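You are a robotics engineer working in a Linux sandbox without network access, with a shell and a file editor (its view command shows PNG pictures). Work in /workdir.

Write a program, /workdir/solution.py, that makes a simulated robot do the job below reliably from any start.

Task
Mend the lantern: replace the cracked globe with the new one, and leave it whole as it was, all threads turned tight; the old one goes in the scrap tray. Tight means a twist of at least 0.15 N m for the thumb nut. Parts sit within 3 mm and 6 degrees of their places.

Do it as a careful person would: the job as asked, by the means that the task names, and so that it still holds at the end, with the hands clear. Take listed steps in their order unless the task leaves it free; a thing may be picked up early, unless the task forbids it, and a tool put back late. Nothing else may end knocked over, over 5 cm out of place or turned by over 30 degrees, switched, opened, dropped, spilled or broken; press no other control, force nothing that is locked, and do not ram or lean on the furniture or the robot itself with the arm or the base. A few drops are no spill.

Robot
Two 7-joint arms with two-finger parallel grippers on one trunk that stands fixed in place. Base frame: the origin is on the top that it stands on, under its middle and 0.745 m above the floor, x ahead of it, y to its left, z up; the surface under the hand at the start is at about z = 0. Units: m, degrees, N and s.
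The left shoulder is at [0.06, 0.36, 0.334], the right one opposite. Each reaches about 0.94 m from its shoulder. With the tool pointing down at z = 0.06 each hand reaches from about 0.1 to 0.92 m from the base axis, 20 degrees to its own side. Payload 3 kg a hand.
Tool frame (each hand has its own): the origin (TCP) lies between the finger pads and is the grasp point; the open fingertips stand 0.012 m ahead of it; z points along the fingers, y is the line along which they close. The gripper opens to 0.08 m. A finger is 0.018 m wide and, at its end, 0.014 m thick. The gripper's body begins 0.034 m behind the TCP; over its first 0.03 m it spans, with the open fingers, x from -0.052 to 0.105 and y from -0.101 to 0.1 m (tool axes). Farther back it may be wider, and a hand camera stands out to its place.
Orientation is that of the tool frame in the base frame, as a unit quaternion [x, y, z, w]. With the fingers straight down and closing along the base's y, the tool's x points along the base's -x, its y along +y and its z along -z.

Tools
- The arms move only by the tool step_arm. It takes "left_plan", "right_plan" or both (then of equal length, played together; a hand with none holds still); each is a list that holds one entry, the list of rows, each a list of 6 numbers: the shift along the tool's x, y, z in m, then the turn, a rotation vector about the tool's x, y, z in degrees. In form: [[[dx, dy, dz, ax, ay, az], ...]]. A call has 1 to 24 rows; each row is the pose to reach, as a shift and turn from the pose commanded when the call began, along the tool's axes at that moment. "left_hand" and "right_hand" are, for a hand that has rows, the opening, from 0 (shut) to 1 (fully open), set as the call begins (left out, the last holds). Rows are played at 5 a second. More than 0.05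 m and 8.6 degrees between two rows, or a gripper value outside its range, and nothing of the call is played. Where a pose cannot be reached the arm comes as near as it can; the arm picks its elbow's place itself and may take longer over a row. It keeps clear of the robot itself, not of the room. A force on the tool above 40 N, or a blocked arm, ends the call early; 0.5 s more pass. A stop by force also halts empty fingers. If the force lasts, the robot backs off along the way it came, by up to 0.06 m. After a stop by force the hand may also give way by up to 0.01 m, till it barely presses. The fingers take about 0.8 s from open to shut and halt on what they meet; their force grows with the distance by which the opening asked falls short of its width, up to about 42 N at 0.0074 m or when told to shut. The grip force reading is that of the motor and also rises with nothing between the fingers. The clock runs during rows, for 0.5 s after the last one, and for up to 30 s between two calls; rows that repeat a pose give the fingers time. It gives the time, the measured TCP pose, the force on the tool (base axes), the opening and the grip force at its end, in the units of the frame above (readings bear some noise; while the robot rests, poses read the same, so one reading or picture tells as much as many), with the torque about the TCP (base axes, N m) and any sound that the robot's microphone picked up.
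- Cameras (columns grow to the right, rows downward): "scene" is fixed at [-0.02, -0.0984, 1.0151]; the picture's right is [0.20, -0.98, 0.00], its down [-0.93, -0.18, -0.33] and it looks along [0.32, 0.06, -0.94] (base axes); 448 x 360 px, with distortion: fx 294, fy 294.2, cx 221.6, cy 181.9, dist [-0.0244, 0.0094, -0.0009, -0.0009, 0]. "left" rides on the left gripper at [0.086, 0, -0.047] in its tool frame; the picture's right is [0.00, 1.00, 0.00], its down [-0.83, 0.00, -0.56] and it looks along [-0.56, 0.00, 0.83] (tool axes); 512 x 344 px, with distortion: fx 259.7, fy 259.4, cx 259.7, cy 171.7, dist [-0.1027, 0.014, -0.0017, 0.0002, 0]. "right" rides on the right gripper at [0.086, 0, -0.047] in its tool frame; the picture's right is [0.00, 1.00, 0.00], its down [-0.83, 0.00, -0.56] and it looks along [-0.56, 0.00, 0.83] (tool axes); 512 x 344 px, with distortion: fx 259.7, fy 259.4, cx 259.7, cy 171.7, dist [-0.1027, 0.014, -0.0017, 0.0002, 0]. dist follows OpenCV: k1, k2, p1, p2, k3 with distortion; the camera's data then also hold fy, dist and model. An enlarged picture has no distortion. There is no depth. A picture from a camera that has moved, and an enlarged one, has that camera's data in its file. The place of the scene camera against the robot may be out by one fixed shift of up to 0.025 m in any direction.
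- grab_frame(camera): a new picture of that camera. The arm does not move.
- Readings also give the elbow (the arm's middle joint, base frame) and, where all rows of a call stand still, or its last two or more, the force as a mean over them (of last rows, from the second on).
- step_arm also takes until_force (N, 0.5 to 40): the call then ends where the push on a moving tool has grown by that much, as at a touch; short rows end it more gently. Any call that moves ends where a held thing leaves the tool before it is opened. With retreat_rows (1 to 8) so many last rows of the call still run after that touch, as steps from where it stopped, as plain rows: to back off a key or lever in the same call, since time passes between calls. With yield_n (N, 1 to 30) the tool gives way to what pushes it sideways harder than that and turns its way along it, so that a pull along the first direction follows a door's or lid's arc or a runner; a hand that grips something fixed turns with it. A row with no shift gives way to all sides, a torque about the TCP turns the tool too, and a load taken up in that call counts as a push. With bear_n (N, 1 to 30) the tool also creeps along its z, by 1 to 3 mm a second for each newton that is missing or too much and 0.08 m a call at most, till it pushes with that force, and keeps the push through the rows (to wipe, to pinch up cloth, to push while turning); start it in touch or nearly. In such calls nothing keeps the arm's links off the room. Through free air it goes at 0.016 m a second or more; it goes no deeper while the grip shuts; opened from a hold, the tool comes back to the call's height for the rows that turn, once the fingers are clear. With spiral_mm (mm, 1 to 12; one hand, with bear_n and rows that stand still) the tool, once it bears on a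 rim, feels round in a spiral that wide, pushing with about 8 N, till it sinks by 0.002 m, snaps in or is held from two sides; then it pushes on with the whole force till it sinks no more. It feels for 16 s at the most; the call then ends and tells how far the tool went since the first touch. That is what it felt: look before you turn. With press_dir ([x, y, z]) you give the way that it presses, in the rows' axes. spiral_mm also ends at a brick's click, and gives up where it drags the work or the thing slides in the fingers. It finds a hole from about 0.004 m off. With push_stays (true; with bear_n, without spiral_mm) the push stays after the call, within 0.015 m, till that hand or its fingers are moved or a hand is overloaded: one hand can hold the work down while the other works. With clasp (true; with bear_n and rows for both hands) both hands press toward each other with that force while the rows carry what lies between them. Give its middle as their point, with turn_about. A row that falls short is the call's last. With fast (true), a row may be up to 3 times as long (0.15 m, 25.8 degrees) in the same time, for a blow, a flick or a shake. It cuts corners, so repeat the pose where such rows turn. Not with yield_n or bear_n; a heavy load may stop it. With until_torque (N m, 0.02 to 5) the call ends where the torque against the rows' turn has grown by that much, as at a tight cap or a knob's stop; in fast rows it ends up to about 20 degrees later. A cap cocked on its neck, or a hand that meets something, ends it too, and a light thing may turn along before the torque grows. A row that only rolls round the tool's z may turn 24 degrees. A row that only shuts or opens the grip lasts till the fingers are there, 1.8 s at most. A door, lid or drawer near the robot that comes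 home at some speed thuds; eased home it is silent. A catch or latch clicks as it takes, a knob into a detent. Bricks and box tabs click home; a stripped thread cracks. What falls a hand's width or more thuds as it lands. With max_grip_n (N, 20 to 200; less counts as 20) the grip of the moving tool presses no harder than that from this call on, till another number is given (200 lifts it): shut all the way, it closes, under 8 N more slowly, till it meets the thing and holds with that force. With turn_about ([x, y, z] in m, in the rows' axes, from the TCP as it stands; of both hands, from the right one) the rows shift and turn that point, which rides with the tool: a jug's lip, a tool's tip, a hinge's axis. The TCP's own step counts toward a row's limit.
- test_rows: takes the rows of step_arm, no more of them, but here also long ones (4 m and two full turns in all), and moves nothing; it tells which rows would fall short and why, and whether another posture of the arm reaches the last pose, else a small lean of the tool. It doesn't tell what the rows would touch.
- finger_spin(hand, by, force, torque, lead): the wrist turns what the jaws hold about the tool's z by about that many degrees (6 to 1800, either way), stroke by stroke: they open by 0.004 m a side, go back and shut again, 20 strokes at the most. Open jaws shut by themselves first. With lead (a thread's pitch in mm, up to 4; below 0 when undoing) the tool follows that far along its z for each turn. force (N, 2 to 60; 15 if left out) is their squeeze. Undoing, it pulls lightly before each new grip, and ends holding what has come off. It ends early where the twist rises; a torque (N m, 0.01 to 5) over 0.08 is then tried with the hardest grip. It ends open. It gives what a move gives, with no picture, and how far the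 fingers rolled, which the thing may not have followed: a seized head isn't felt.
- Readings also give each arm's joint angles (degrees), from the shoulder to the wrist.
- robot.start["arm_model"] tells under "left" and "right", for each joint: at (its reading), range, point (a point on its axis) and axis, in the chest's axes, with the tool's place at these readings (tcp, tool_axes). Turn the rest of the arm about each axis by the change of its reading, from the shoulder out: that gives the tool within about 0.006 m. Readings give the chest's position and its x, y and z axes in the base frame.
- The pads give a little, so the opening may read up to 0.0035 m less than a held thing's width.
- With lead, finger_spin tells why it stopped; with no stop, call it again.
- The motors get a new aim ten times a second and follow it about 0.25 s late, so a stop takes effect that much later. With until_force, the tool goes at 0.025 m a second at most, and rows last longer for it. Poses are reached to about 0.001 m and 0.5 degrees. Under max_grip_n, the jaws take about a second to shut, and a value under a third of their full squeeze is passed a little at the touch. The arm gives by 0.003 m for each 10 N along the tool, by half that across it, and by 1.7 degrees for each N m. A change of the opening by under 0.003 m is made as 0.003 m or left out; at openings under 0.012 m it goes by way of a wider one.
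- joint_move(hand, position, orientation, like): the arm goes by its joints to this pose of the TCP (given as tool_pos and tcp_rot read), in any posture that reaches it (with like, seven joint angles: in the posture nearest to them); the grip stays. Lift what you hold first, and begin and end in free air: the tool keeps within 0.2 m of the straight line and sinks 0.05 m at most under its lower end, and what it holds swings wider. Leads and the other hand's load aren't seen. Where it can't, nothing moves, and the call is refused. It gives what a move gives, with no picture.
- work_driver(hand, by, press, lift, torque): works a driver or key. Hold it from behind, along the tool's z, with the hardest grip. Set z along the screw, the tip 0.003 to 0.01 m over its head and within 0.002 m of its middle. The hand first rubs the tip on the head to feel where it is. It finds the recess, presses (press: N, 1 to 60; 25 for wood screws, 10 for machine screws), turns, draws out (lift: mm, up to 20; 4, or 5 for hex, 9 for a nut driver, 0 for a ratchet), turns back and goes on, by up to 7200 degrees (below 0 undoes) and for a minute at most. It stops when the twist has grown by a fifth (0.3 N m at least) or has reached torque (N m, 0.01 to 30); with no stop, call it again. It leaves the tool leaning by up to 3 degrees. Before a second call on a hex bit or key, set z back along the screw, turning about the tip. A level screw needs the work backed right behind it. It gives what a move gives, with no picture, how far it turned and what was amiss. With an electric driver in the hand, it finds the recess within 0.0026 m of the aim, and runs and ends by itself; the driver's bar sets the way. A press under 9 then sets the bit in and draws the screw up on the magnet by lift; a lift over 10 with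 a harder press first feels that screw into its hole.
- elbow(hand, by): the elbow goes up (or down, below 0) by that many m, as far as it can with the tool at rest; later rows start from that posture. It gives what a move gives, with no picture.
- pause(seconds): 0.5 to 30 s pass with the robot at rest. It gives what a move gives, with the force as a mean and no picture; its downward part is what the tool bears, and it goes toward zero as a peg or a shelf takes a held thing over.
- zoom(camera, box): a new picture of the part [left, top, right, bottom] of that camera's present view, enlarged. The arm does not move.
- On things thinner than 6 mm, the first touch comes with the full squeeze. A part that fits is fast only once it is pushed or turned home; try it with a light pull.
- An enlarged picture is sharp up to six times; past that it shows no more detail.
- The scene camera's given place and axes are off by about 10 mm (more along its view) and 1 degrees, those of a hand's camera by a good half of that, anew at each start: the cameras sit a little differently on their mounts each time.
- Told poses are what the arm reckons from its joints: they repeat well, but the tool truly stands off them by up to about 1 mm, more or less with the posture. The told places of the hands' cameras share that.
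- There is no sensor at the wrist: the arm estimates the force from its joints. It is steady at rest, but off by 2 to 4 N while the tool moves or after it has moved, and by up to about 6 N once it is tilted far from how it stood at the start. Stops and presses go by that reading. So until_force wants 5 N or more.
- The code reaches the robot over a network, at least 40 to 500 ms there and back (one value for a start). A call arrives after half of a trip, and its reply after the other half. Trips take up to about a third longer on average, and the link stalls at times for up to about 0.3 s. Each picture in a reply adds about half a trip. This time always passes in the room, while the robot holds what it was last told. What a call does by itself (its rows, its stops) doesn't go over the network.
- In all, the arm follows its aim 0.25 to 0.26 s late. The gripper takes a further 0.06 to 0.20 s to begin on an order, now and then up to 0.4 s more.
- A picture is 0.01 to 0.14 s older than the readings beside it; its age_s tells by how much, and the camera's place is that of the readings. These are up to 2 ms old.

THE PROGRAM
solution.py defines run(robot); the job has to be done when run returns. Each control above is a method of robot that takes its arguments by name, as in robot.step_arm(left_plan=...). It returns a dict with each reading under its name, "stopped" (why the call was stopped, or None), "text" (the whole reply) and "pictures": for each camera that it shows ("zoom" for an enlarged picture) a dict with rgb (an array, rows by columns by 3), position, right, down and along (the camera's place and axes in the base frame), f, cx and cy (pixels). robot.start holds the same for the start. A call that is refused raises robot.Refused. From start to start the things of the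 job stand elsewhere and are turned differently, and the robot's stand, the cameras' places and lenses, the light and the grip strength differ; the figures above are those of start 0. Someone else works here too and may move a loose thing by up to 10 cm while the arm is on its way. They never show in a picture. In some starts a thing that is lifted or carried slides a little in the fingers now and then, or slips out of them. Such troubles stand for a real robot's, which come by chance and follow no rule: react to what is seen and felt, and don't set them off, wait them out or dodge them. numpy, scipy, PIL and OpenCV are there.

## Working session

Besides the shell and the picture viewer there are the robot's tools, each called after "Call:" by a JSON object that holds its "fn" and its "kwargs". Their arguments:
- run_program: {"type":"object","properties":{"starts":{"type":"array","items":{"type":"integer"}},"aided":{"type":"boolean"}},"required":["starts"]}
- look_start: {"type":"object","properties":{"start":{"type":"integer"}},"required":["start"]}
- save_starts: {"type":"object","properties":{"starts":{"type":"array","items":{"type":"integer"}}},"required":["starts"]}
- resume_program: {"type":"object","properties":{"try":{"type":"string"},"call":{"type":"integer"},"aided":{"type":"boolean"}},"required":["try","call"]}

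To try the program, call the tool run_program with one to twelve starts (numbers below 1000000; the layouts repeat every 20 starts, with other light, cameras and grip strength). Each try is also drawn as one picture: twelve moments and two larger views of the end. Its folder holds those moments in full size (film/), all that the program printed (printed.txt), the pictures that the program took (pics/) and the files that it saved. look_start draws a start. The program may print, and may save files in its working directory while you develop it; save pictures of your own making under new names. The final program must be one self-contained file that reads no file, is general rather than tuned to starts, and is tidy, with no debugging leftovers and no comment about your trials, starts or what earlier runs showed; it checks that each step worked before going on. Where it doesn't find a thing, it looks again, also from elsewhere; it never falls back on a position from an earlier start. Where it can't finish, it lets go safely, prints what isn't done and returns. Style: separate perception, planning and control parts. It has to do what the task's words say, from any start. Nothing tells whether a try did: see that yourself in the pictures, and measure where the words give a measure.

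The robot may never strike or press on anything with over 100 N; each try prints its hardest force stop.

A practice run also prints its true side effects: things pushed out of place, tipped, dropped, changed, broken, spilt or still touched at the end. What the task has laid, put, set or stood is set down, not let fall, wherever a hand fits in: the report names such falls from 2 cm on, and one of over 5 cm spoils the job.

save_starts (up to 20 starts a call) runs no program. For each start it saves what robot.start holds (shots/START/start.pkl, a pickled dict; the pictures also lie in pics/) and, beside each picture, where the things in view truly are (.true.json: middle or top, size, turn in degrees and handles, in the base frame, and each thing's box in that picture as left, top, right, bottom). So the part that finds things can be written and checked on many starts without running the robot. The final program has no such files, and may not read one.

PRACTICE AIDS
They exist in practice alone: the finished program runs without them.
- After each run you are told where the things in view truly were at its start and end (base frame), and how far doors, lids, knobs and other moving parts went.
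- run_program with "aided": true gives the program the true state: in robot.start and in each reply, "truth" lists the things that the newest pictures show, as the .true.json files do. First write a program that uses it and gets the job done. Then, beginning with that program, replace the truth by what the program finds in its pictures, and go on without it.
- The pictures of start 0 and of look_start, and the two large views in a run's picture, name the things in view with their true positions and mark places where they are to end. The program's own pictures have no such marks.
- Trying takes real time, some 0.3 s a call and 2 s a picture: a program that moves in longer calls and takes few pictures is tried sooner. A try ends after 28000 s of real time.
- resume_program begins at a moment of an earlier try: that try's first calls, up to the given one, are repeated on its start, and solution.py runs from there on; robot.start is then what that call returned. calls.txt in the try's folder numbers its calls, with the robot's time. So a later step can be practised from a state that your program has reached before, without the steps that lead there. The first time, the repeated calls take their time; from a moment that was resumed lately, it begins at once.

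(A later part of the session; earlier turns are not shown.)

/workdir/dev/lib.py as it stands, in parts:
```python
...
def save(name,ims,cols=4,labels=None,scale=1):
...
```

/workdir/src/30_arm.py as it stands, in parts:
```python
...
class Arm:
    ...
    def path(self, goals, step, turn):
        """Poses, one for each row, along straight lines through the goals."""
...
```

```bash
cd /workdir; ls runs/028_start219; cat runs/028_start219/printed.txt; wc -l runs/028_start219/calls.txt; diff solution.py runs/028_start213/solution.py && echo same
```

```text
calls.txt
film
film.png
pics
printed.txt
solution.py
Trouble: the thumb nut does not come off
Trouble: a nut is not where it just was
Trouble: a nut is not where it just was
Trouble: a nut is not where it just was
Trouble: a nut is not where it just was
Trouble: a nut is not where it just was
Not done: take off the second nut; take off the hood; put the cracked globe in the scrap tray; put in the new globe; put on the hood; screw on the first nut; screw on the second nut; tighten the second nut; tighten the first nut; take the hands away
360 runs/028_start219/calls.txt
same
```

View /workdir/runs/028_start219/film.png

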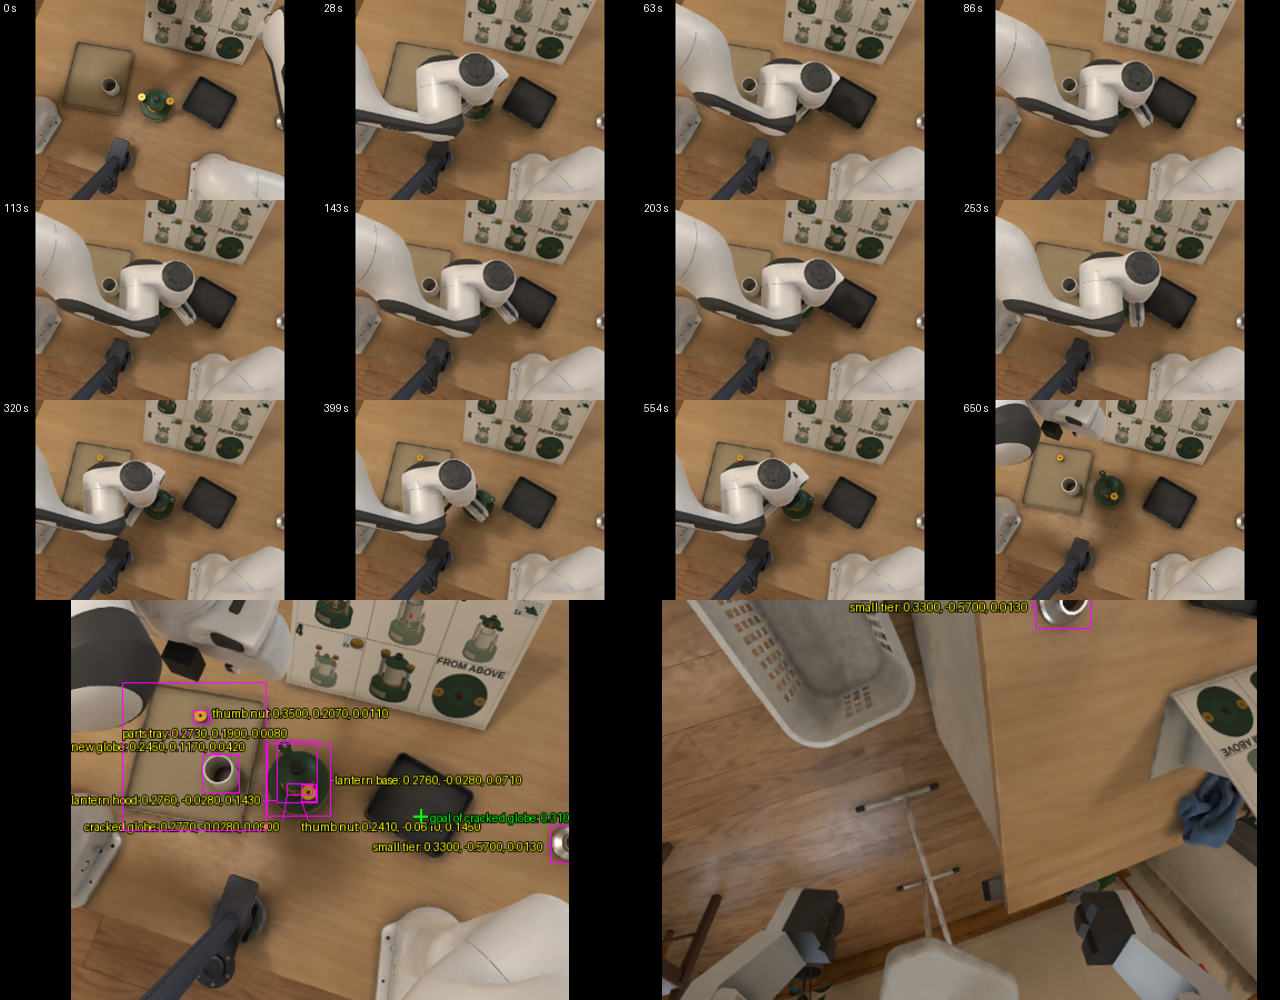

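```bash
cd /workdir; cat src/40_job.py
```

```text
# ======================================================================================
# The job
# ======================================================================================

SPIN_GRIP = 0.0055          # TCP over a nut's top while it is turned
SPIN_OPENING = 0.032
TWIST_STEP = 6.0            # between two looks while a nut is tightened
FINGER_TIGHT = 0.38         # N m, about the most that the fingers can give


class Bench:
    """Looking at, fetching and setting down the things on the table."""

    def __init__(self, robot):
        self.arms = [Arm(robot, name) for name in ("left", "right")]
        self.nuts = [Part("thumb nut", NUT, "brass", x, NUT_TOP) for x in POSTS]
        self.hood = Part("hood", HOOD, "paint", 0, HOOD_TOP)
        self.old = Part("cracked globe", GLOBE, "brass", 0, GLOBE_TOP)
        self.new = Part("new globe", GLOBE, "white", 0, GLOBE_TOP)
        self.parts = self.nuts + [self.hood, self.old, self.new]
        self.lantern = Lantern(self.nuts + [self.hood, self.old])
        self.arm = self.table = self.scrap = self.idle_turn = self.trouble = None
        self.surveys = 0
        self.failed = []        # (xy, yaw) at which a part could not be taken or set down

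    # ---- arms ----

    @property
    def other_arm(self):
        return next(arm for arm in self.arms if arm is not self.arm)

    def use(self, arm, work):
        """Makes an arm the working one, and turns the other's shoulder narrow side on to the work."""
        idle = next(one for one in self.arms if one is not arm)
        turn = float(np.clip(10 - idle.side * idle.azimuth(np.asarray(work)), 10, 55))
        if not self.arm:
            for one in self.arms:
                one.rise(0.39)
        elif arm is not self.arm:
            self.withdraw()
        if arm is not self.arm or (abs(turn - self.idle_turn) > 10 and length(work[:2] - idle.shoulder) < 0.33):
            idle.posture([turn, -15, -turn - 55, 110, 0, 75, -45])
            self.idle_turn = turn
        if arm is not self.arm:
            arm.posture([5, -30, 0, 125, 0, 115, 0])
            self.arm = arm
        if arm.wood is None:
            arm.wood = table_colour([arm.look()])
        if self.lantern.pose and not arm.mount.proven:
            self.search_lantern()

    def withdraw(self):
        position = np.array([0.32, 0.08 * self.arm.side, 0.4])
        self.arm.travel(position, nearest_yaw(self.arm, position, self.arm.yaw), height=self.clear_height())

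    def arm_for(self, places):
        """The arm that suits some places best; the working one unless it is cramped."""
        return max(self.arms, key=lambda arm: min(reach_margin(arm, places), 0.025) + 0.005 * (arm is self.arm))

    def clear_height(self):
        """The TCP height at which the hand, with what it holds, passes over everything."""
        return max(CLEAR, (HOOD_TOP if self.hood in self.lantern.parts else STUD_TOP) + 0.022 + self.arm.hang)

    def obstacles(self, but):
        loose = [part for part in self.parts if part.pose is not None and part is not but]
        found = [Obstacle(part.pose.position[:2], part.kind.radius, part.pose.position[2]) for part in loose]
        for x, radius, top in [(0, TANK_RADIUS, TANK_TOP), (0, DOME_RADIUS, HOOD_TOP)] + [(x, NUT_RADIUS, HOOD_TOP) for x in POSTS]:
            found.append(Obstacle(self.lantern.pose.carry([x, 0, 0])[:2], radius, top))
        if self.old.pose is None and but is not self.old and self.scrap is not None:
            found.append(Obstacle(self.scrap[0], 0.04, GLOBE_HEIGHT + TRAY_FLOOR))
        return found

    # ---- looking ----

    def look_round(self):
        """Surveys the whole table, each time from other places."""
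        arm, views = self.arm, []
        ahead, aside, yaw = ((0.35, 0.0, 0), (0.36, -0.05, 15), (0.38, 0.04, -15))[self.surveys % 3]
        self.surveys += 1
        across = sorted((0.33, 0.06, -0.2), key=lambda y: abs(arm.side * y - arm.aim[1]))
        for y in sorted(across, reverse=across[0] > 0):
            arm.travel(np.array([ahead, arm.side * (y + aside), 0.45]), arm.side * yaw, 30, height=self.clear_height())
            DBG["tag"] = "survey"  # DEBUG
            views.append(arm.look())
            if arm.held:
                views[-1].block(arm.held.hull(arm.pose @ arm.held.in_hand))
        arm.wood = table_colour(views)
        survey = Survey(views, arm.wood)
        self.table, self.scrap = Table(survey), survey.scrap_tray() or self.scrap
        for one in self.arms:
            one.table = self.table
        return survey

    def hover(self, point, yaws, above, back=0.02, pitch=0.0):
        """Goes to look at a point, with the first of the yaws that is in reach. Returns whether one was."""
        arm = self.arm
        for yaw in yaws:
            position = viewpoint(arm, point, yaw, above, back)
            room = self.table.stand_gap(hand_points(position, yaw, pitch))
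            if room > 0.004 and arm.reaches(arm.route(position, yaw, pitch, self.clear_height())):
                arm.travel(position, yaw, pitch, self.clear_height())
                return True
        return False

    def calibrate(self, sighting, guess):
        """Learns how the camera sits on the hand from more views of the lantern. Returns the lantern's pose, or None."""
        arm, sightings = self.arm, [sighting]
        guess, misfit = arm.mount.learn(sightings, guess)
        yaw = usable_yaws(arm, guess.position, guess.yaw + 90, 180, 55)[0]
        side = 1 if yaw < arm.yaw else -1
        for turn, pitch in ((50, 0), (0, 15), (-50, 0), (-25, 0), (0, 0), (25, 0)):
            if len(sightings) < 4 and self.hover(at(guess.position, NUT_TOP), [yaw + side * turn], 0.056, 0.01 + 0.003 * pitch, pitch):
                DBG["tag"] = "calibrate"  # DEBUG
                view = arm.look(guess.carry(np.concatenate([circle(point, 0.015) for point in sighting.points[::10]])))
                found = sight(view, sighting.shape, guess, 0.015, 0.005, 3, 1.0, sighting.covers)
                if found.good:
                    sightings.append(found)
                    guess, misfit = arm.mount.learn(sightings, guess)
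                log("calibrate", round(found.support, 2), arm.mount.error, guess.position, guess.yaw, misfit)  # DEBUG
        arm.mount.proven = len(sightings) > 2 and misfit < 0.0007
        return guess if arm.mount.proven else None

    def see_lantern(self, view, reach=0.008, turn=6.0):
        """Updates the lantern's pose from a view. Returns whether it was found."""
        lantern, part = self.lantern, self.arm.held
        shape, covers = lantern.model()
        if part:
            covers.append((part.shape, lantern.pose.inverse() @ view.carrier @ part.in_hand))
        guess = upright(at(lantern.pose.position, 0), lantern.pose.yaw)
        found = sight(view, shape, guess, reach, 0.0, turn, covers=covers)
        debug_sight("lantern", found, self.arm)  # DEBUG
        if found.good:
            lantern.pose = upright(found.position, found.pose.yaw)
        return found.good

    def inspect_lantern(self, xy):
        """Looks for the lantern near xy, whichever way it is turned. Returns whether it was found."""
        arm, lantern = self.arm, self.lantern
        if not self.hover(at(xy, NUT_TOP), usable_yaws(arm, xy), 0.14):
            return False
        DBG["tag"] = "find"  # DEBUG
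        guess = upright(at(xy, 0), lantern.pose.yaw if lantern.pose else 0.0)
        rise, lean = (0.0, 0.15) if arm.mount.proven else (0.015, 1.5)
        shape, covers = lantern.model()
        found = sight(arm.look(), shape, guess, 0.03, rise, 90, lean, covers)
        debug_sight("lantern?", found, arm)  # DEBUG
        pose = upright(at(found.position, 0), found.pose.yaw) if found.good else None
        if pose and not arm.mount.proven:
            pose = self.calibrate(found, pose)
        lantern.pose = pose or lantern.pose
        return pose is not None

    def search_lantern(self):
        """Looks for the lantern where it last was, and then all over the table."""
        if self.lantern.pose and self.inspect_lantern(self.lantern.pose.position[:2]):
            return
        if not any(self.inspect_lantern(xy) for xy in self.look_round().lanterns()):
            raise Trouble("the lantern was not found")

    def overlook_lantern(self, turn, yaw=None):
        """A close look at the lantern, which may have swung round a post by turn. Returns whether it was found."""
        arm, pose = self.arm, self.lantern.pose
        yaw = nearest_yaw(arm, pose.position, pose.yaw + 90, 180) if yaw is None else yaw
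        above = self.clear_height() + 0.006 - NUT_TOP
        arm.travel(viewpoint(arm, at(pose.position, NUT_TOP), yaw, above), yaw, height=self.clear_height() - 0.015)
        DBG["tag"] = "overview"  # DEBUG
        return self.see_lantern(arm.look(), 0.008 + POSTS[0] * math.radians(turn), turn)

    def find_lantern(self, turn=9.0, yaw=None):
        if not self.overlook_lantern(turn, yaw):
            self.search_lantern()
            if not self.overlook_lantern(4.0):
                raise Trouble("the lantern is not where it just was")

    def see_part(self, part, guess, reach, turn=4.0, rise=0.004, lean=0.15):
        """A close look at an upright part. Returns its pose, or None."""
        covers = []
        if length((guess.position - self.lantern.pose.position)[:2]) < TANK_RADIUS:
            covers = [(BASE_SHAPE, guess.inverse() @ self.lantern.pose)]
        DBG["tag"] = "part"  # DEBUG
        view = self.arm.look(part.hull(guess, reach + 0.003))
        found = sight(view, part.shape, guess, reach, rise, 0 if part.kind.round else turn, lean, covers)
        debug_sight(part.name, found, self.arm)  # DEBUG
        return upright(found.position, found.pose.yaw) if found.good and found.distinct else None

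    def see_on_lantern(self, part):
        """Looks whether a part that was let go over its place is on the lantern. Returns its pose there, or None."""
        lantern = self.lantern
        seat = lantern.pose @ upright(part.seat)
        self.arm.travel(seat.position + UP * 0.055, self.work_yaw(part), height=seat.position[2] + 0.055)
        pose = (self.see_part(part, lantern.place(part), 0.003)
                or self.see_part(part, seat @ upright(UP * 0.008), 0.008, 12, 0.009, 3.0))
        lantern.parts = [other for other in lantern.parts if other is not part] + [part] * bool(pose)
        if pose:
            part.pose, part.rise = None, max(pose.position[2] - seat.position[2], 0.0)
        else:
            part.pose, part.yaw = upright(at(seat.position, part.kind.height)), None
        return pose

    def inspect_part(self, part, guess):
        """Looks for a loose part near a guess. Returns whether it was found."""
        xy = guess.position[:2]
        self.use(self.arm_for([xy]), xy)
        yaws = sorted(usable_yaws(self.arm, xy), key=lambda yaw: part.yaw is not None and abs(yaw - part.yaw))
        pose = self.hover(at(xy, CLEAR), yaws, 0, 0.01) and self.see_part(part, guess, 0.02, 90)
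        if not pose or abs(pose.position[2] - part.kind.height - TRAY_FLOOR / 2) > 0.006:
            return False
        part.pose = pose
        return True

    def likely_places(self, part, survey):
        if part is self.new:
            return survey.white_globes()
        radius = min(part.kind.radius, DOME_RADIUS)
        others = self.obstacles(part)
        places = [xy for xy in survey.blobs(part.material, 0.6 * part.kind.height, radius)
                  if all(length(xy - other.xy) > 0.8 * other.radius for other in others)]
        return sorted(places, key=lambda xy: length(xy - part.pose.position[:2]))

    def find_part(self, part):
        """Looks at a loose part from above; where it is not in its place, all over the table."""
        if part.pose is not None and self.inspect_part(part, part.pose):
            return
        for xy in self.likely_places(part, self.look_round()):
            if self.inspect_part(part, upright(at(xy, part.kind.height), part.pose.yaw if part.pose else 0.0)):
                return
        raise Trouble(f"the {part.name} was not found")

    def see_held(self, view):
        """Updates how the held part sits in the fingers."""
        part = self.arm.held
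        found = sight_held(view, part)
        debug_sight("held " + part.name, found, self.arm, view.carrier.inverse() @ found.pose)  # DEBUG
        if not found.good:
            raise Trouble(f"the {part.name} is not as it was in the fingers")
        part.in_hand = view.carrier.inverse() @ found.pose
        return found.pose

    # ---- picking up and setting down ----

    def gets_to(self, position, yaw, pitch=0.0, swing=0.0):
        """Whether the tool gets down to a pose and can swing there."""
        arm, height = self.arm, self.clear_height()
        goals = arm.route(at(position, height), yaw, pitch, height)
        goals += [arm.goal(at(position, z), yaw, pitch) for z in np.linspace(height, position[2], 15)]
        return arm.reaches(goals + [arm.goal(position - UP * 0.006, yaw + turn, pitch) for turn in (-swing, swing)])

    def work_yaw(self, part, swing=0.0):
        """The yaw for a part's place on the lantern: the fingers close along the posts' line on the hood, else across it."""
        top = self.lantern.place(part).position
        for yaw in usable_yaws(self.arm, top, self.lantern.pose.yaw + 90 * (part is self.hood), 180, swing + 10):
            if self.gets_to(grip_position(part.kind, top), yaw, 0.0, swing):
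                return yaw
        raise Trouble(f"the place of the {part.name} is out of reach")

    def loose_grip(self, part):
        """The yaw and pitch at which to take a loose part, or None. Grips that it can be fitted with come first."""
        arm, kind, pose = self.arm, part.kind, part.pose
        yaws, ranked = usable_yaws(arm, pose.position, 0.0 if kind.round else pose.yaw + 90), []
        for pitch in (0.0, -LEAN, LEAN):
            for cost, yaw in self.table.grips(arm, kind, pose.position, yaws, pitch, self.obstacles(part)):
                cost += 0.4 * bool(pitch) + abs(yaw - (arm.yaw if part.yaw is None else part.yaw)) / 1000
                cost += 0.3 * sum(length(xy - pose.position[:2]) < 0.015 and abs(wrap(yaw - tried, 180)) < 45 for xy, tried in self.failed)
                if not kind.round:
                    same_way_round = usable_yaws(arm, self.lantern.pose.position, yaw + self.lantern.pose.yaw - pose.yaw, 360)
                    cost += 0.6 * (abs(wrap(yaw - pose.yaw - 90, 180)) > 15) + 0.3 * (not same_way_round)
                ranked.append((cost, yaw, pitch))
        for _, yaw, pitch in sorted(ranked):
            if self.gets_to(grip_position(kind, pose.position, pitch), yaw, pitch):
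                return yaw, pitch
        return None

    def pick_up(self, part, guess, yaw, pitch=0.0):
        arm, kind = self.arm, part.kind
        arm.travel(at(guess.position, CLEAR), yaw, pitch, CLEAR, opening=kind.opening)
< truncated lines 278-437 >
...)
        if not places:
            raise Trouble("the new globe was not found")
        self.new.pose = upright(at(places[0], GLOBE_HEIGHT + TRAY_FLOOR))

    # ---- nuts on their posts ----

    def see_nut(self, nut, reach):
        """Looks at a nut between the fingers. Updates its height and the lantern's place, and returns its top."""
        guess = self.lantern.place(nut)
        DBG["tag"] = "nut"  # DEBUG
        view = self.arm.look(circle(guess.position, NUT_RADIUS + reach + 0.002))
        found = sight(view, NUT_FACE, guess, reach, 0.002)
        if not found.good:
            raise Trouble("a nut is not where it just was")
        self.lantern.pose = upright(self.lantern.pose.position + at(found.position - guess.position, 0), self.lantern.pose.yaw)
        rise = found.position[2] - self.seated.setdefault(nut, found.position[2])
        nut.rise += (rise - nut.rise) * (0.35 if abs(rise - nut.rise) < 0.0006 else 1)
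        log("nut", self.nuts.index(nut), round(found.support, 2), found.position, "rise", round(rise * 1000, 2), round(nut.rise * 1000, 2), "tool", np.round(self.arm.pose.inverse().carry(found.position) * 1000, 1), "yaw", round(self.arm.yaw), self.arm.force, self.arm.reply["clock"])  # DEBUG
        return found.position

    def face_nut(self, nut):
        """Readies an arm for work on a nut, and returns the yaw in the middle of its strokes."""
        if self.arm.held:
            self.park()
        for _ in range(2):
            place = self.lantern.place(nut).position
            self.use(self.arm_for([place]), place)
            self.find_lantern()
            if self.arm is self.arm_for([self.lantern.place(nut).position]):
                break
        return self.work_yaw(nut, 48)

    def square(self, yaw):
        return yaw + wrap(self.lantern.pose.yaw - yaw, 180)

    def straddle(self, nut, yaw):
        """From above: brings the open fingers down on either side of a nut."""
        arm = self.arm
        top = self.lantern.place(nut).position
        arm.travel(top + UP * 0.035, yaw, height=top[2] + 0.035, opening=SPIN_OPENING, max_grip_n=NUT.squeeze)
        arm.lower(top + UP * SPIN_GRIP)

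    def stroke(self, nut, top, turn, shift=np.zeros(3), speed=23.0):
        """Grips a nut and turns it by some degrees, while the tool also makes a small shift."""
        arm = self.arm
        arm.centre_on(top + UP * SPIN_GRIP)
        before = arm.pose.position  # DEBUG
        arm.go(arm.goal(arm.aim + shift + UP * THREAD_PITCH * turn / 360, arm.yaw + turn), turn=speed, wait=3, opening=0.0)
        log("      stroke", round(turn), "off", np.round((before - top) * 1000, 1), "shift", np.round(shift * 1000, 1), "moved", np.round((arm.pose.position - before) * 1000, 1), arm.force, arm.gap)  # DEBUG
        if not arm.holds(nut):
            raise Trouble("the fingers do not turn the nut")
        nut.rise = float(np.clip(nut.rise + THREAD_PITCH * turn / 360, 0, THREAD_LENGTH))

    def spin(self, nut, sense, goal, extra=0):
        """Turns a nut up (sense 1) or down (-1) till its rise has passed the goal, and then by some extra strokes."""
        middle, stalled = self.face_nut(nut), 0
        arm, home = self.arm, self.lantern.place(nut).position
        while stalled < 2:
            first, middle = nut.rise, self.square(middle)
            self.straddle(nut, middle - sense * half_stroke(nut.rise))
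            for count in range(9):
                top, left = self.see_nut(nut, 0.004), 360 * sense * (goal - nut.rise) / THREAD_PITCH
                if left < 15:
                    extra -= 1
                    if extra < 0:
                        return
                turn = sense * min(sense * (middle - arm.yaw) + half_stroke(nut.rise), left if sense < 0 else 180)
                if nut.rise < THREAD_LENGTH - THREAD_PITCH / 2:
                    shift = limited(0.2 * at(home - top, 0), 0.0006)    # keeps the lantern from walking off
                else:
                    shift = -0.0007 * UP * (sense < 0)                  # helps the thread to take
                self.stroke(nut, top, turn, shift)
                back = middle - sense * half_stroke(nut.rise) if count < 8 else arm.yaw
                arm.go(arm.goal(top + UP * (SPIN_GRIP + THREAD_PITCH * turn / 360), back), turn=23, wait=2, settle=1, opening=SPIN_OPENING)
                arm.trim()
            self.find_lantern(15.0, arm.yaw)
            stalled += sense * (nut.rise - first) < 0.0008
        raise Trouble("a nut does not follow its thread")

    def take_off_nut(self, nut):
        if nut in self.lantern.parts:
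            self.spin(nut, 1, THREAD_LENGTH - 0.0003, extra=3)
        self.put_aside(nut)

    def turned_along(self):
        """While a nut is gripped: looks whether the lantern has left its yaw."""
        pose, (shape, covers) = self.lantern.pose, self.lantern.model((NUT, HOOD))
        DBG["tag"] = "along"  # DEBUG
        found = sight(self.arm.look(), shape, pose, 0.008, 0.0, 8.0, 0.7, covers)
        log("      along", round(found.support, 2), round(wrap(pose.yaw - found.pose.yaw), 1), round(found.pose.tilt, 1))  # DEBUG
        return found.support < 0.4 or wrap(pose.yaw - found.pose.yaw) > 3 or found.pose.tilt > 2

    def twist_step(self):
        self.arm.go(self.arm.goal(yaw=self.arm.yaw - TWIST_STEP), turn=TWIST_STEP)
        return self.arm.twist

    def firm_stroke(self, nut, middle):
        """Turns a nut down step by step, till it is hard to turn or the lantern turns along. Returns by how much.

        The hand bears on the nut, so that the lantern stands firm; the twist counts from what the same steps read in the air.
        """
        arm, top = self.arm, self.lantern.place(nut).position
        arm.travel(top + UP * 0.035, middle + 30 + 4 * TWIST_STEP, height=top[2] + 0.035)
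        idle = np.mean([self.twist_step() for _ in range(4)])
        self.straddle(nut, middle + 30)
        top = self.see_nut(nut, 0.004)
        arm.centre_on(top + UP * SPIN_GRIP)
        arm.grip(0.0)
        if not arm.holds(nut):
            raise Trouble("the fingers do not turn the nut")
        inward = limited(at(arm.shoulder - top[:2], 0), 0.0006) + limited(at(self.lantern.pose.position - top, 0), 0.0004)
        arm.go(arm.goal(arm.aim + inward - UP * 0.003), step=0.002)
        twists = [0.0]
        while arm.yaw > middle - 29:
            twists.append(self.twist_step() - idle)
            nut.twist = max(nut.twist, np.mean(twists[-2:]))
            log("      firm", round(twists[-1], 2), "turned 0", arm.force, arm.pose.position, arm.gap); show(arm, "thumb nut", "lantern base")  # DEBUG
            if nut.twist > FINGER_TIGHT or self.turned_along():
                break
        arm.grip(SPIN_OPENING)
        log("release", "idle", round(idle, 2))  # DEBUG
        return middle + 30 - arm.yaw

    def tighten(self, nut):
        """Tight is a twist well over the measure; or one over it, at which the lantern turns along or the fingers slip."""
        middle, left = self.face_nut(nut), 300 + 360 * nut.rise / THREAD_PITCH
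        while left > 0:
            before = self.lantern.pose.yaw
            left -= max(self.firm_stroke(nut, self.square(middle)), 20)
            self.find_lantern(15.0, self.arm.yaw)
            stuck = wrap(before - self.lantern.pose.yaw) > 2.5 or left <= 0
            log("twist", stuck, nut.twist, nut.rise); show(self.arm, "thumb nut", "lantern base")  # DEBUG
            if nut.rise > 0.0005:
                nut.twist = 0.0
            elif nut.twist > (TIGHT if stuck else FINGER_TIGHT):
                print(f"A nut is tight, at about {nut.twist:.2f} N m.")
                return
        raise Trouble("a nut does not get tight")

    # ---- parts off and on ----

    def put_aside(self, part):
        if part in self.lantern.parts or self.arm.held is part:
            if self.arm.held is not part:
                self.fetch(part, self.lantern.place(part).position)
            self.park()
        else:
            self.find_part(part)

    def scrap_spots(self):
        """Places in the scrap tray, as (xy, yaw), the best first."""
        arm, (middle, side) = self.arm, self.scrap
        spots = []
        for along, across in itertools.product((0, -0.03, 0.03), (0, -0.02, 0.02)):
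            xy = middle + along * heading(side) + across * heading(side + 90)
            top = at(xy, TRAY_FLOOR + GLOBE_HEIGHT)
            ranked = self.table.grips(arm, GLOBE, top, usable_yaws(arm, xy), pitch_in_hand(self.old), self.obstacles(self.old))
            spots += [(cost + 2 * length(xy - middle) + 3 * crampedness(arm, xy), xy, yaw) for cost, yaw in ranked[:4]]
        return [spot[1:] for spot in sorted(spots, key=lambda spot: spot[0])]

    def scrapped(self):
        """Looks whether the cracked globe already stands in the scrap tray."""
        if self.old.pose is None or self.scrap is None:
            return False
        self.find_part(self.old)
        offset = upright(at(self.scrap[0], 0), self.scrap[1]).inverse().carry(self.old.pose.position)[:2]
        return bool(np.all(np.abs(offset) < SCRAP_SIZE / 2 - GLOBE_RADIUS))

    def scrap_old_globe(self):
        if self.scrapped():
            return
        if self.old not in self.lantern.parts:
            self.look_round()
        for _ in range(3):
            if self.scrap is not None:
                self.fetch(self.old, self.scrap[0])
                self.use(self.arm, self.scrap[0])
                if self.set_down(self.scrap_spots(), TRAY_FLOOR, "grey"):
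                    return
            self.look_round()
        raise Trouble("the scrap tray was not found")

    def line_up(self, part, yaw, above):
        """Brings the held part straight above its place on the lantern, with both in view. Returns the yaw."""
        arm = self.arm
        for count in range(4):
            if not part.kind.round:
                yaw += wrap(self.lantern.pose.yaw - yaw_in_hand(part) - yaw, 180)
            position, yaw, pitch = carrying_pose(part, self.lantern.place(part).position + UP * above, yaw)
            if count and length(position - arm.pose.position) < 0.002 and abs(pitch - arm.pitch) < 1.2 and abs(yaw - arm.yaw) < 1.2:
                arm.centre_on(position, yaw, pitch)
                return yaw
            if askew(part):
                break
            if arm.aim[2] > position[2] + 0.02:
                arm.travel(at(position, arm.aim[2]), yaw, pitch, step=0.03)
                arm.lower(position)
            arm.centre_on(position, yaw, pitch)
            DBG["tag"] = "lineup"  # DEBUG
            view = arm.look()
            self.see_held(view)
            if not self.see_lantern(view, 0.003, 2.0):
                raise Trouble("the lantern is not where it just was")
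        arm.rise(self.clear_height())
        self.park()
        raise Trouble(f"the {part.name} could not be lined up")

    def sits(self, part):
        """Looks whether a part that was set on the lantern is in its place."""
        place = self.lantern.pose.carry(part.seat + UP * THREAD_LENGTH * (part.kind is NUT))
        pose = self.see_on_lantern(part)
        return bool(pose) and length(pose.position - place) < 0.0022

    def fit(self, part):
        """Sets a part in its place on the lantern."""
        if part in self.lantern.parts and self.sits(part):
            return
        self.fetch(part, self.lantern.place(part).position)
        part.rise = THREAD_LENGTH * (part.kind is NUT)
        self.find_lantern()
        arm, yaw = self.arm, self.work_yaw(part)
        if part is self.hood:   # the same way round as it was, if the wrist can
            yaws = usable_yaws(arm, self.lantern.pose.position, self.lantern.pose.yaw - yaw_in_hand(part), 360)
            yaw = next((one for one in yaws if self.gets_to(self.lantern.place(part).position, one)), yaw)
        if part.kind is GLOBE:
            yaw = self.line_up(part, yaw, STUD_TOP + 0.015 + GLOBE_HEIGHT - GLOBE_TOP)
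        yaw = self.line_up(part, yaw, part.kind.hover)
        if part is self.hood:
            arm.lower(arm.aim - UP * 0.012)
        self.bring_down(self.lantern.place(part).position, yaw, (-0.002, 0.0015))
        self.let_go()
        self.lantern.parts.append(part)
        if not self.sits(part):
            raise Trouble(f"the {part.name} does not sit in its place")

    def put_on_nut(self, nut):
        if nut not in self.lantern.parts or nut.rise > THREAD_LENGTH - THREAD_PITCH / 2:
            self.fit(nut)
        self.spin(nut, -1, 0.0004)

    def leave(self):
        if self.arm.held:
            self.park()
        self.withdraw()

    def give_up(self):
        """With no place found for the held part: lowers it till it rests on what lies below, and lets it go."""
        if self.arm.held:
            self.arm.touch_down(self.arm.held.kind.height)
            self.let_go()
        self.arm.escape(CLEAR)

    def steps(self):
        first, second = self.nuts
        return [("find the lantern and the new globe", self.begin),
                ("take off the first nut", lambda: self.take_off_nut(first)),
                ("take off the second nut", lambda: self.take_off_nut(second)),
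                ("take off the hood", lambda: self.put_aside(self.hood)),
                ("put the cracked globe in the scrap tray", self.scrap_old_globe),
                ("put in the new globe", lambda: self.fit(self.new)),
                ("put on the hood", lambda: self.fit(self.hood)),
                ("screw on the first nut", lambda: self.put_on_nut(first)),
                ("screw on the second nut", lambda: self.put_on_nut(second)),
                ("tighten the second nut", lambda: self.tighten(second)),
                ("tighten the first nut", lambda: self.tighten(first)),
                ("take the hands away", self.leave)]


def attempt(job, robot, step, tries=6):
    """Runs a step till it works. Returns whether it did."""
    for _ in range(tries):
        try:
            if job.trouble and job.arm:
                job.recover()
            step()
            return True
        except (Trouble, robot.Refused, ValueError, cv2.error) as trouble:
            print(f"Trouble: {trouble}")
            log("TROUBLE", trouble, job.arm.reply["clock"], "" if isinstance(trouble, Trouble) else __import__("traceback").format_exc()); show(job.arm)  # DEBUG
            job.trouble = trouble
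    return False


def run(robot):
    job = Job(robot)
    job = debug_resume(robot) or job  # DEBUG
    steps = job.steps()
    for index, (name, step) in enumerate(steps):
        if debug_step(job, index, name): continue  # DEBUG
        if not attempt(job, robot, step):
            if job.arm and not attempt(job, robot, job.leave, 2):
                attempt(job, robot, job.give_up, 2)
            print("Not done: " + "; ".join(name for name, _ in steps[index:]))
            return
    print("The lantern is mended.")
```

```bash
cd /workdir; sed -n 150,360p runs/028_start219/calls.txt | cut -c1-220 | head -150; ls runs/028_start219/pics | grep png | tail -100 | tr '\n' ' '
```

```text
150 265.4 s step_arm
151 266.7 s step_arm
152 267.8 s step_arm
153 268.7 s test_rows
154 272.2 s step_arm
155 272.6 s grab_frame
156 274.1 s step_arm
157 279.8 s step_arm
158 285.4 s step_arm
159 290.9 s step_arm
160 294.5 s step_arm
161 294.8 s grab_frame
162 296.4 s step_arm
163 297.6 s step_arm
164 298.0 s zoom
165 300.1 s step_arm
166 302.8 s step_arm
167 303.1 s grab_frame
168 303.6 s test_rows
169 306.3 s step_arm
170 309.7 s step_arm
171 310.1 s zoom
172 312.6 s step_arm
173 314.8 s step_arm
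174 315.2 s zoom
175 317.6 s step_arm
176 319.9 s step_arm
177 320.2 s zoom
178 322.7 s step_arm
179 325.0 s step_arm
180 325.4 s zoom
181 327.7 s step_arm
182 330.1 s step_arm
183 330.5 s zoom
184 333.0 s step_arm
185 335.5 s step_arm
186 335.8 s zoom
187 338.4 s step_arm
188 341.3 s step_arm
189 341.6 s zoom
190 344.1 s step_arm
191 346.6 s step_arm
192 346.9 s zoom
193 350.2 s step_arm
194 353.4 s step_arm
195 353.8 s zoom
196 356.2 s step_arm
197 358.1 s step_arm
198 359.8 s step_arm
199 360.1 s grab_frame
200 363.4 s step_arm
201 366.9 s step_arm
202 367.2 s zoom
203 368.7 s step_arm
204 371.3 s step_arm
205 373.8 s step_arm
206 374.2 s zoom
207 376.7 s step_arm
208 379.2 s step_arm
209 379.5 s zoom
210 381.0 s step_arm
211 383.5 s step_arm
212 386.0 s step_arm
213 386.3 s zoom
214 388.8 s step_arm
215 391.3 s step_arm
216 391.6 s zoom
217 394.1 s step_arm
218 396.6 s step_arm
219 396.9 s zoom
220 399.5 s step_arm
221 402.0 s step_arm
222 402.3 s zoom
223 404.8 s step_arm
224 407.4 s step_arm
225 407.8 s zoom
226 409.3 s step_arm
227 411.7 s step_arm
228 414.1 s step_arm
229 414.5 s zoom
230 416.0 s step_arm
231 419.2 s step_arm
232 421.8 s step_arm
233 423.5 s step_arm
234 423.8 s grab_frame
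235 427.6 s step_arm
236 431.0 s step_arm
237 431.4 s zoom
238 432.9 s step_arm
239 434.1 s step_arm
240 435.4 s step_arm
241 438.1 s step_arm
242 440.8 s step_arm
243 441.1 s zoom
244 442.6 s step_arm
245 443.9 s step_arm
246 445.2 s step_arm
247 447.8 s step_arm
248 450.5 s step_arm
249 450.8 s zoom
250 452.3 s step_arm
251 455.0 s step_arm
252 457.6 s step_arm
253 458.0 s zoom
254 460.7 s step_arm
255 463.3 s step_arm
256 463.7 s zoom
257 465.2 s step_arm
258 468.0 s step_arm
259 470.7 s step_arm
260 471.0 s zoom
261 473.7 s step_arm
262 476.4 s step_arm
263 476.7 s zoom
264 479.4 s step_arm
265 482.1 s step_arm
266 482.4 s zoom
267 483.9 s step_arm
268 485.2 s step_arm
269 488.8 s step_arm
270 492.2 s step_arm
271 492.5 s zoom
272 495.2 s step_arm
273 497.1 s step_arm
274 498.7 s step_arm
275 499.1 s grab_frame
276 503.1 s step_arm
277 506.6 s step_arm
278 506.9 s zoom
279 508.4 s step_arm
280 511.1 s step_arm
281 513.7 s step_arm
282 514.1 s zoom
283 516.9 s step_arm
284 519.6 s step_arm
285 520.0 s zoom
286 522.7 s step_arm
287 523.0 s grab_frame
288 523.6 s test_rows
289 527.0 s step_arm
290 529.3 s step_arm
291 529.6 s zoom
292 531.4 s step_arm
293 534.9 s step_arm
294 536.4 s step_arm
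295 537.6 s step_arm
296 539.1 s step_arm
297 540.8 s step_arm
298 542.0 s step_arm
299 543.9 s step_arm
000_scene.png 006_left.png 008_left.png 011_left.png 013_left.png 017_left.png 021_zoom.png 024_zoom.png 028_zoom.png 031_left.png 036_zoom.png 041_zoom.png 045_zoom.png 049_zoom.png 053_zoom.png 060_zoom.png 064_zoom.png 068_zoom.png 072_zoom.png 078_left.png 082_zoom.png 087_zoom.png 091_zoom.png 094_zoom.png 099_zoom.png 104_zoom.png 108_zoom.png 113_zoom.png 116_zoom.png 121_left.png 125_zoom.png 130_zoom.png 135_zoom.png 140_zoom.png 143_zoom.png 148_zoom.png 152_zoom.png 155_zoom.png 159_zoom.png 163_left.png 167_zoom.png 170_zoom.png 172_left.png 177_zoom.png 188_left.png 195_left.png 198_zoom.png 202_left.png 206_zoom.png 209_zoom.png 213_zoom.png 216_zoom.png 219_zoom.png 222_zoom.png 226_zoom.png 229_zoom.png 232_zoom.png 237_left.png 240_zoom.png 244_zoom.png 248_zoom.png 252_zoom.png 255_zoom.png 258_zoom.png 262_zoom.png 265_zoom.png 269_zoom.png 275_left.png 278_zoom.png 284_zoom.png 291_zoom.png 295_zoom.png 298_zoom.png 303_zoom.png 306_zoom.png 309_zoom.png 314_zoom.png 319_left.png 322_zoom.png 326_zoom.png 329_zoom.png 331_left.png 336_zoom.png 346_left.png 351_zoom.png 357_zoom.png 361_left.png 364_left.png 366_left.png 368_left.png 371_left.png 374_left.png 376_left.png 380_zoom.png 384_left.png 389_zoom.png 393_left.png 397_zoom.png 401_left.png 405_zoom.png 
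```

```bash
cd /workdir; sed -n 275,440p src/40_job.py
```

```text
    def pick_up(self, part, guess, yaw, pitch=0.0):
        arm, kind = self.arm, part.kind
        arm.travel(at(guess.position, CLEAR), yaw, pitch, CLEAR, opening=kind.opening)
        arm.lower(guess.position + UP * 0.035)
        pose = self.see_part(part, guess, 0.005)
        if pose is None:
            raise Trouble(f"the {part.name} is not where it just was")
        arm.centre_on(pose.position + UP * 0.03, yaw if kind.round else yaw + wrap(pose.yaw - guess.yaw, 180))
        arm.lower(grip_position(kind, pose.position, pitch))
        arm.centre_on(grip_position(kind, pose.position, pitch))
        part.in_hand = arm.pose.inverse() @ pose
        arm.grip(0.0, max_grip_n=kind.squeeze)
        if not arm.holds(part):
            raise Trouble(f"the fingers missed the {part.name}")
        before, start = arm.force, arm.aim
        for height in (0.003, 0.009):
            arm.go(arm.goal(start + UP * height), step=0.003, settle=1)
            log("pull", part.name, arm.force - before, arm.gap)  # DEBUG
            if (before - arm.force)[2] > (4.5 if kind is NUT else 6.0):
                arm.go(arm.goal(start), step=0.003, settle=1)
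                part.rise = min(part.rise, THREAD_LENGTH - THREAD_PITCH / 2)
                raise Trouble(f"the {part.name} does not come off")
        arm.held, part.pose = part, None
        if part in self.lantern.parts:
            self.lantern.parts.remove(part)
        arm.go(arm.goal(start + UP * 0.025), step=0.008)
        arm.rise(self.clear_height())

    def bring_down(self, top, yaw, tolerance):
        """Lowers the held part, which hangs just above its place, till it rests with its top at a position."""
        arm, part = self.arm, self.arm.held
        for _ in range(4):
            before = arm.pose.position[2]
            bears = arm.touch_down(carrying_pose(part, top, yaw)[0][2])
            DBG["tag"] = "down"  # DEBUG
            over = self.see_held(arm.look()).position[2] - top[2]
            log("down", part.name, bears, round(over * 1000, 1), arm.force)  # DEBUG
            if bears and tolerance[0] < over < tolerance[1]:
                return
            if over < tolerance[0] or before - arm.pose.position[2] < 0.0003:
                break
        raise Trouble(f"the {part.name} does not rest in its place")

    def let_go(self):
        arm, part = self.arm, self.arm.held
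        pose = arm.pose @ part.in_hand
        arm.held = None
        arm.grip(part.kind.opening)
        return upright(pose.position, pose.yaw)

    def set_down(self, spots, floor, material):
        """Sets the held part on the first of the spots (xy, yaw) that is in reach and that the camera shows to be bare."""
        arm, part = self.arm, self.arm.held
        for xy, yaw in sorted(spots, key=lambda spot: sum(length(spot[0] - tried) < 0.025 for tried, _ in self.failed)):
            top = at(xy, floor + part.kind.height)
            position, yaw, pitch = carrying_pose(part, top, yaw)
            if not self.gets_to(position, yaw, pitch):
                continue
            self.failed.append((xy, yaw))
            arm.travel(at(position, self.clear_height()), yaw, pitch, self.clear_height(), step=0.03)
            DBG["tag"] = "spot"  # DEBUG
            view = arm.look()
            view.block(part.hull(self.see_held(view)))
            share = share_of(view, arm.wood, material, at(xy, floor), part.kind.radius + 0.012)
            log("spot", xy, yaw, share)  # DEBUG
            if share is not None and share < 0.85:
                return False
            arm.centre_on(*carrying_pose(part, at(xy, (view.carrier @ part.in_hand).position[2]), yaw), tolerance=0.003)
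            arm.lower(carrying_pose(part, top + UP * 0.011, yaw)[0])
            self.bring_down(top, yaw, (-0.003, TRAY_FLOOR + 0.002))
            part.pose, part.yaw = self.let_go(), yaw
            self.failed.pop()
            arm.rise(top[2] + 0.05)
            pose = self.see_part(part, part.pose, 0.005)
            arm.rise(CLEAR)
            if pose is None:
                raise Trouble(f"the {part.name} does not stand where it was set down")
            part.pose = pose
            return True
        return False

    def park(self, arms=()):
        """Sets the held part down on the table, in reach of the working arm and of the given ones."""
        part = self.arm.held
        for _ in range(3):
            home = self.lantern.pose.position[:2]
            obstacles = self.obstacles(part) + [Obstacle(home, TANK_RADIUS + 0.02, HOOD_TOP)]   # it may walk a little
            if self.hood in self.lantern.parts:
                reserved = self.table.resting_spots([self.arm], HOOD, 0.0, home, obstacles)[:1]
                obstacles += [Obstacle(xy, HOOD.radius + 0.01, HOOD_HEIGHT) for xy, _ in reserved]
            spots = self.table.resting_spots([self.arm, *arms], part.kind, pitch_in_hand(part), home, obstacles)
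            if self.set_down(spots, 0.0, "floor"):
                return
            self.look_round()
        raise Trouble(f"there is no room for the {part.name}")

    def fetch(self, part, goal):
        """Gets a part straight into the hand of an arm that reaches the goal; where need be, by way of the table."""
        for _ in range(4):
            if self.arm.held and self.arm.held is not part:
                self.park()
            if part in self.lantern.parts:
                place = self.lantern.place(part).position
                self.use(self.arm_for([place, goal]), place)
                self.find_lantern()
                self.pick_up(part, self.lantern.place(part), self.work_yaw(part))
            elif not self.arm.held:
                self.take_loose(part, goal)
            if reach_margin(self.arm, [goal]) < 0:
                self.park([self.other_arm])
            elif askew(part):
                self.park()
            else:
                return
        raise Trouble(f"there is no good hold on the {part.name}")

    def take_loose(self, part, goal):
        if part.pose is None:
            self.find_part(part)
        for _ in range(2):
            xy = part.pose.position[:2]
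            arm = self.arm_for([xy, goal])
            self.use(arm if reach_margin(arm, [xy, goal]) > 0 else self.arm_for([xy]), xy)
            self.find_part(part)
            if length(part.pose.position[:2] - xy) < 0.02:
                break
        xy, grip = part.pose.position[:2], self.loose_grip(part)
        if grip is None and reach_margin(self.other_arm, [xy]) > -0.02:
            self.use(self.other_arm, xy)
            grip = self.loose_grip(part)
        if grip is None:
            raise Trouble(f"there is no room to take the {part.name}")
        log("grip", part.name, xy, grip)  # DEBUG
        self.failed.append((xy, grip[0]))
        self.pick_up(part, part.pose, *grip)
        self.failed.pop()

    def recover(self):
        """After a trouble: gets the hand back into free air, and notes where a lost part may be."""
        arm, part, slipped = self.arm, self.arm.held, isinstance(self.trouble, Slip)
        self.trouble = None
        if slipped:
            arm.held, part.pose, part.yaw = None, upright(at(arm.pose.position, part.kind.height)), None
        elif not part and arm.gap > 0.01:
            arm.grip(arm.gap + 0.008)
        arm.escape(self.clear_height())
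        if slipped:
            arm.grip(part.kind.opening)
            if length((part.pose.position - self.lantern.place(part).position)[:2]) < 0.02:
                self.see_on_lantern(part)


class Job(Bench):
    """The steps of the repair. Each can be called again after a trouble, and goes on from where things stand."""

    def __init__(self, robot):
        super().__init__(robot)
        self.seated = {}        # for each nut, the height at which the camera saw its top while it was tight

    def begin(self):
        self.use(self.arms[0], [0.3, 0.0])
        self.search_lantern()
        places = self.table.survey.white_globes() or self.look_round().white_globes()
        if not places:
            raise Trouble("the new globe was not found")
        self.new.pose = upright(at(places[0], GLOBE_HEIGHT + TRAY_FLOOR))
```

```bash
cd /workdir; python3 - <<'E'
from PIL import Image, ImageDraw
import glob,os
fs=sorted(glob.glob('runs/028_start219/pics/*.png'))
sel=[f for f in fs if 195<=int(os.path.basename(f)[:3])<=397]
print(len(sel))
W,H=256,172
cols=7
rows=(len(sel)+cols-1)//cols
im=Image.new('RGB',(W*cols,H*rows))
d=ImageDraw.Draw(im)
for i,f in enumerate(sel):
    p=Image.open(f).convert('RGB'); p.thumbnail((W,H))
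    im.paste(p,(i%cols*W,i//cols*H)); d.text((i%cols*W+2,i//cols*H+2),os.path.basename(f)[:-4],fill=(255,255,0))
im.save('my/s219.png')
E
```

```text
53
```

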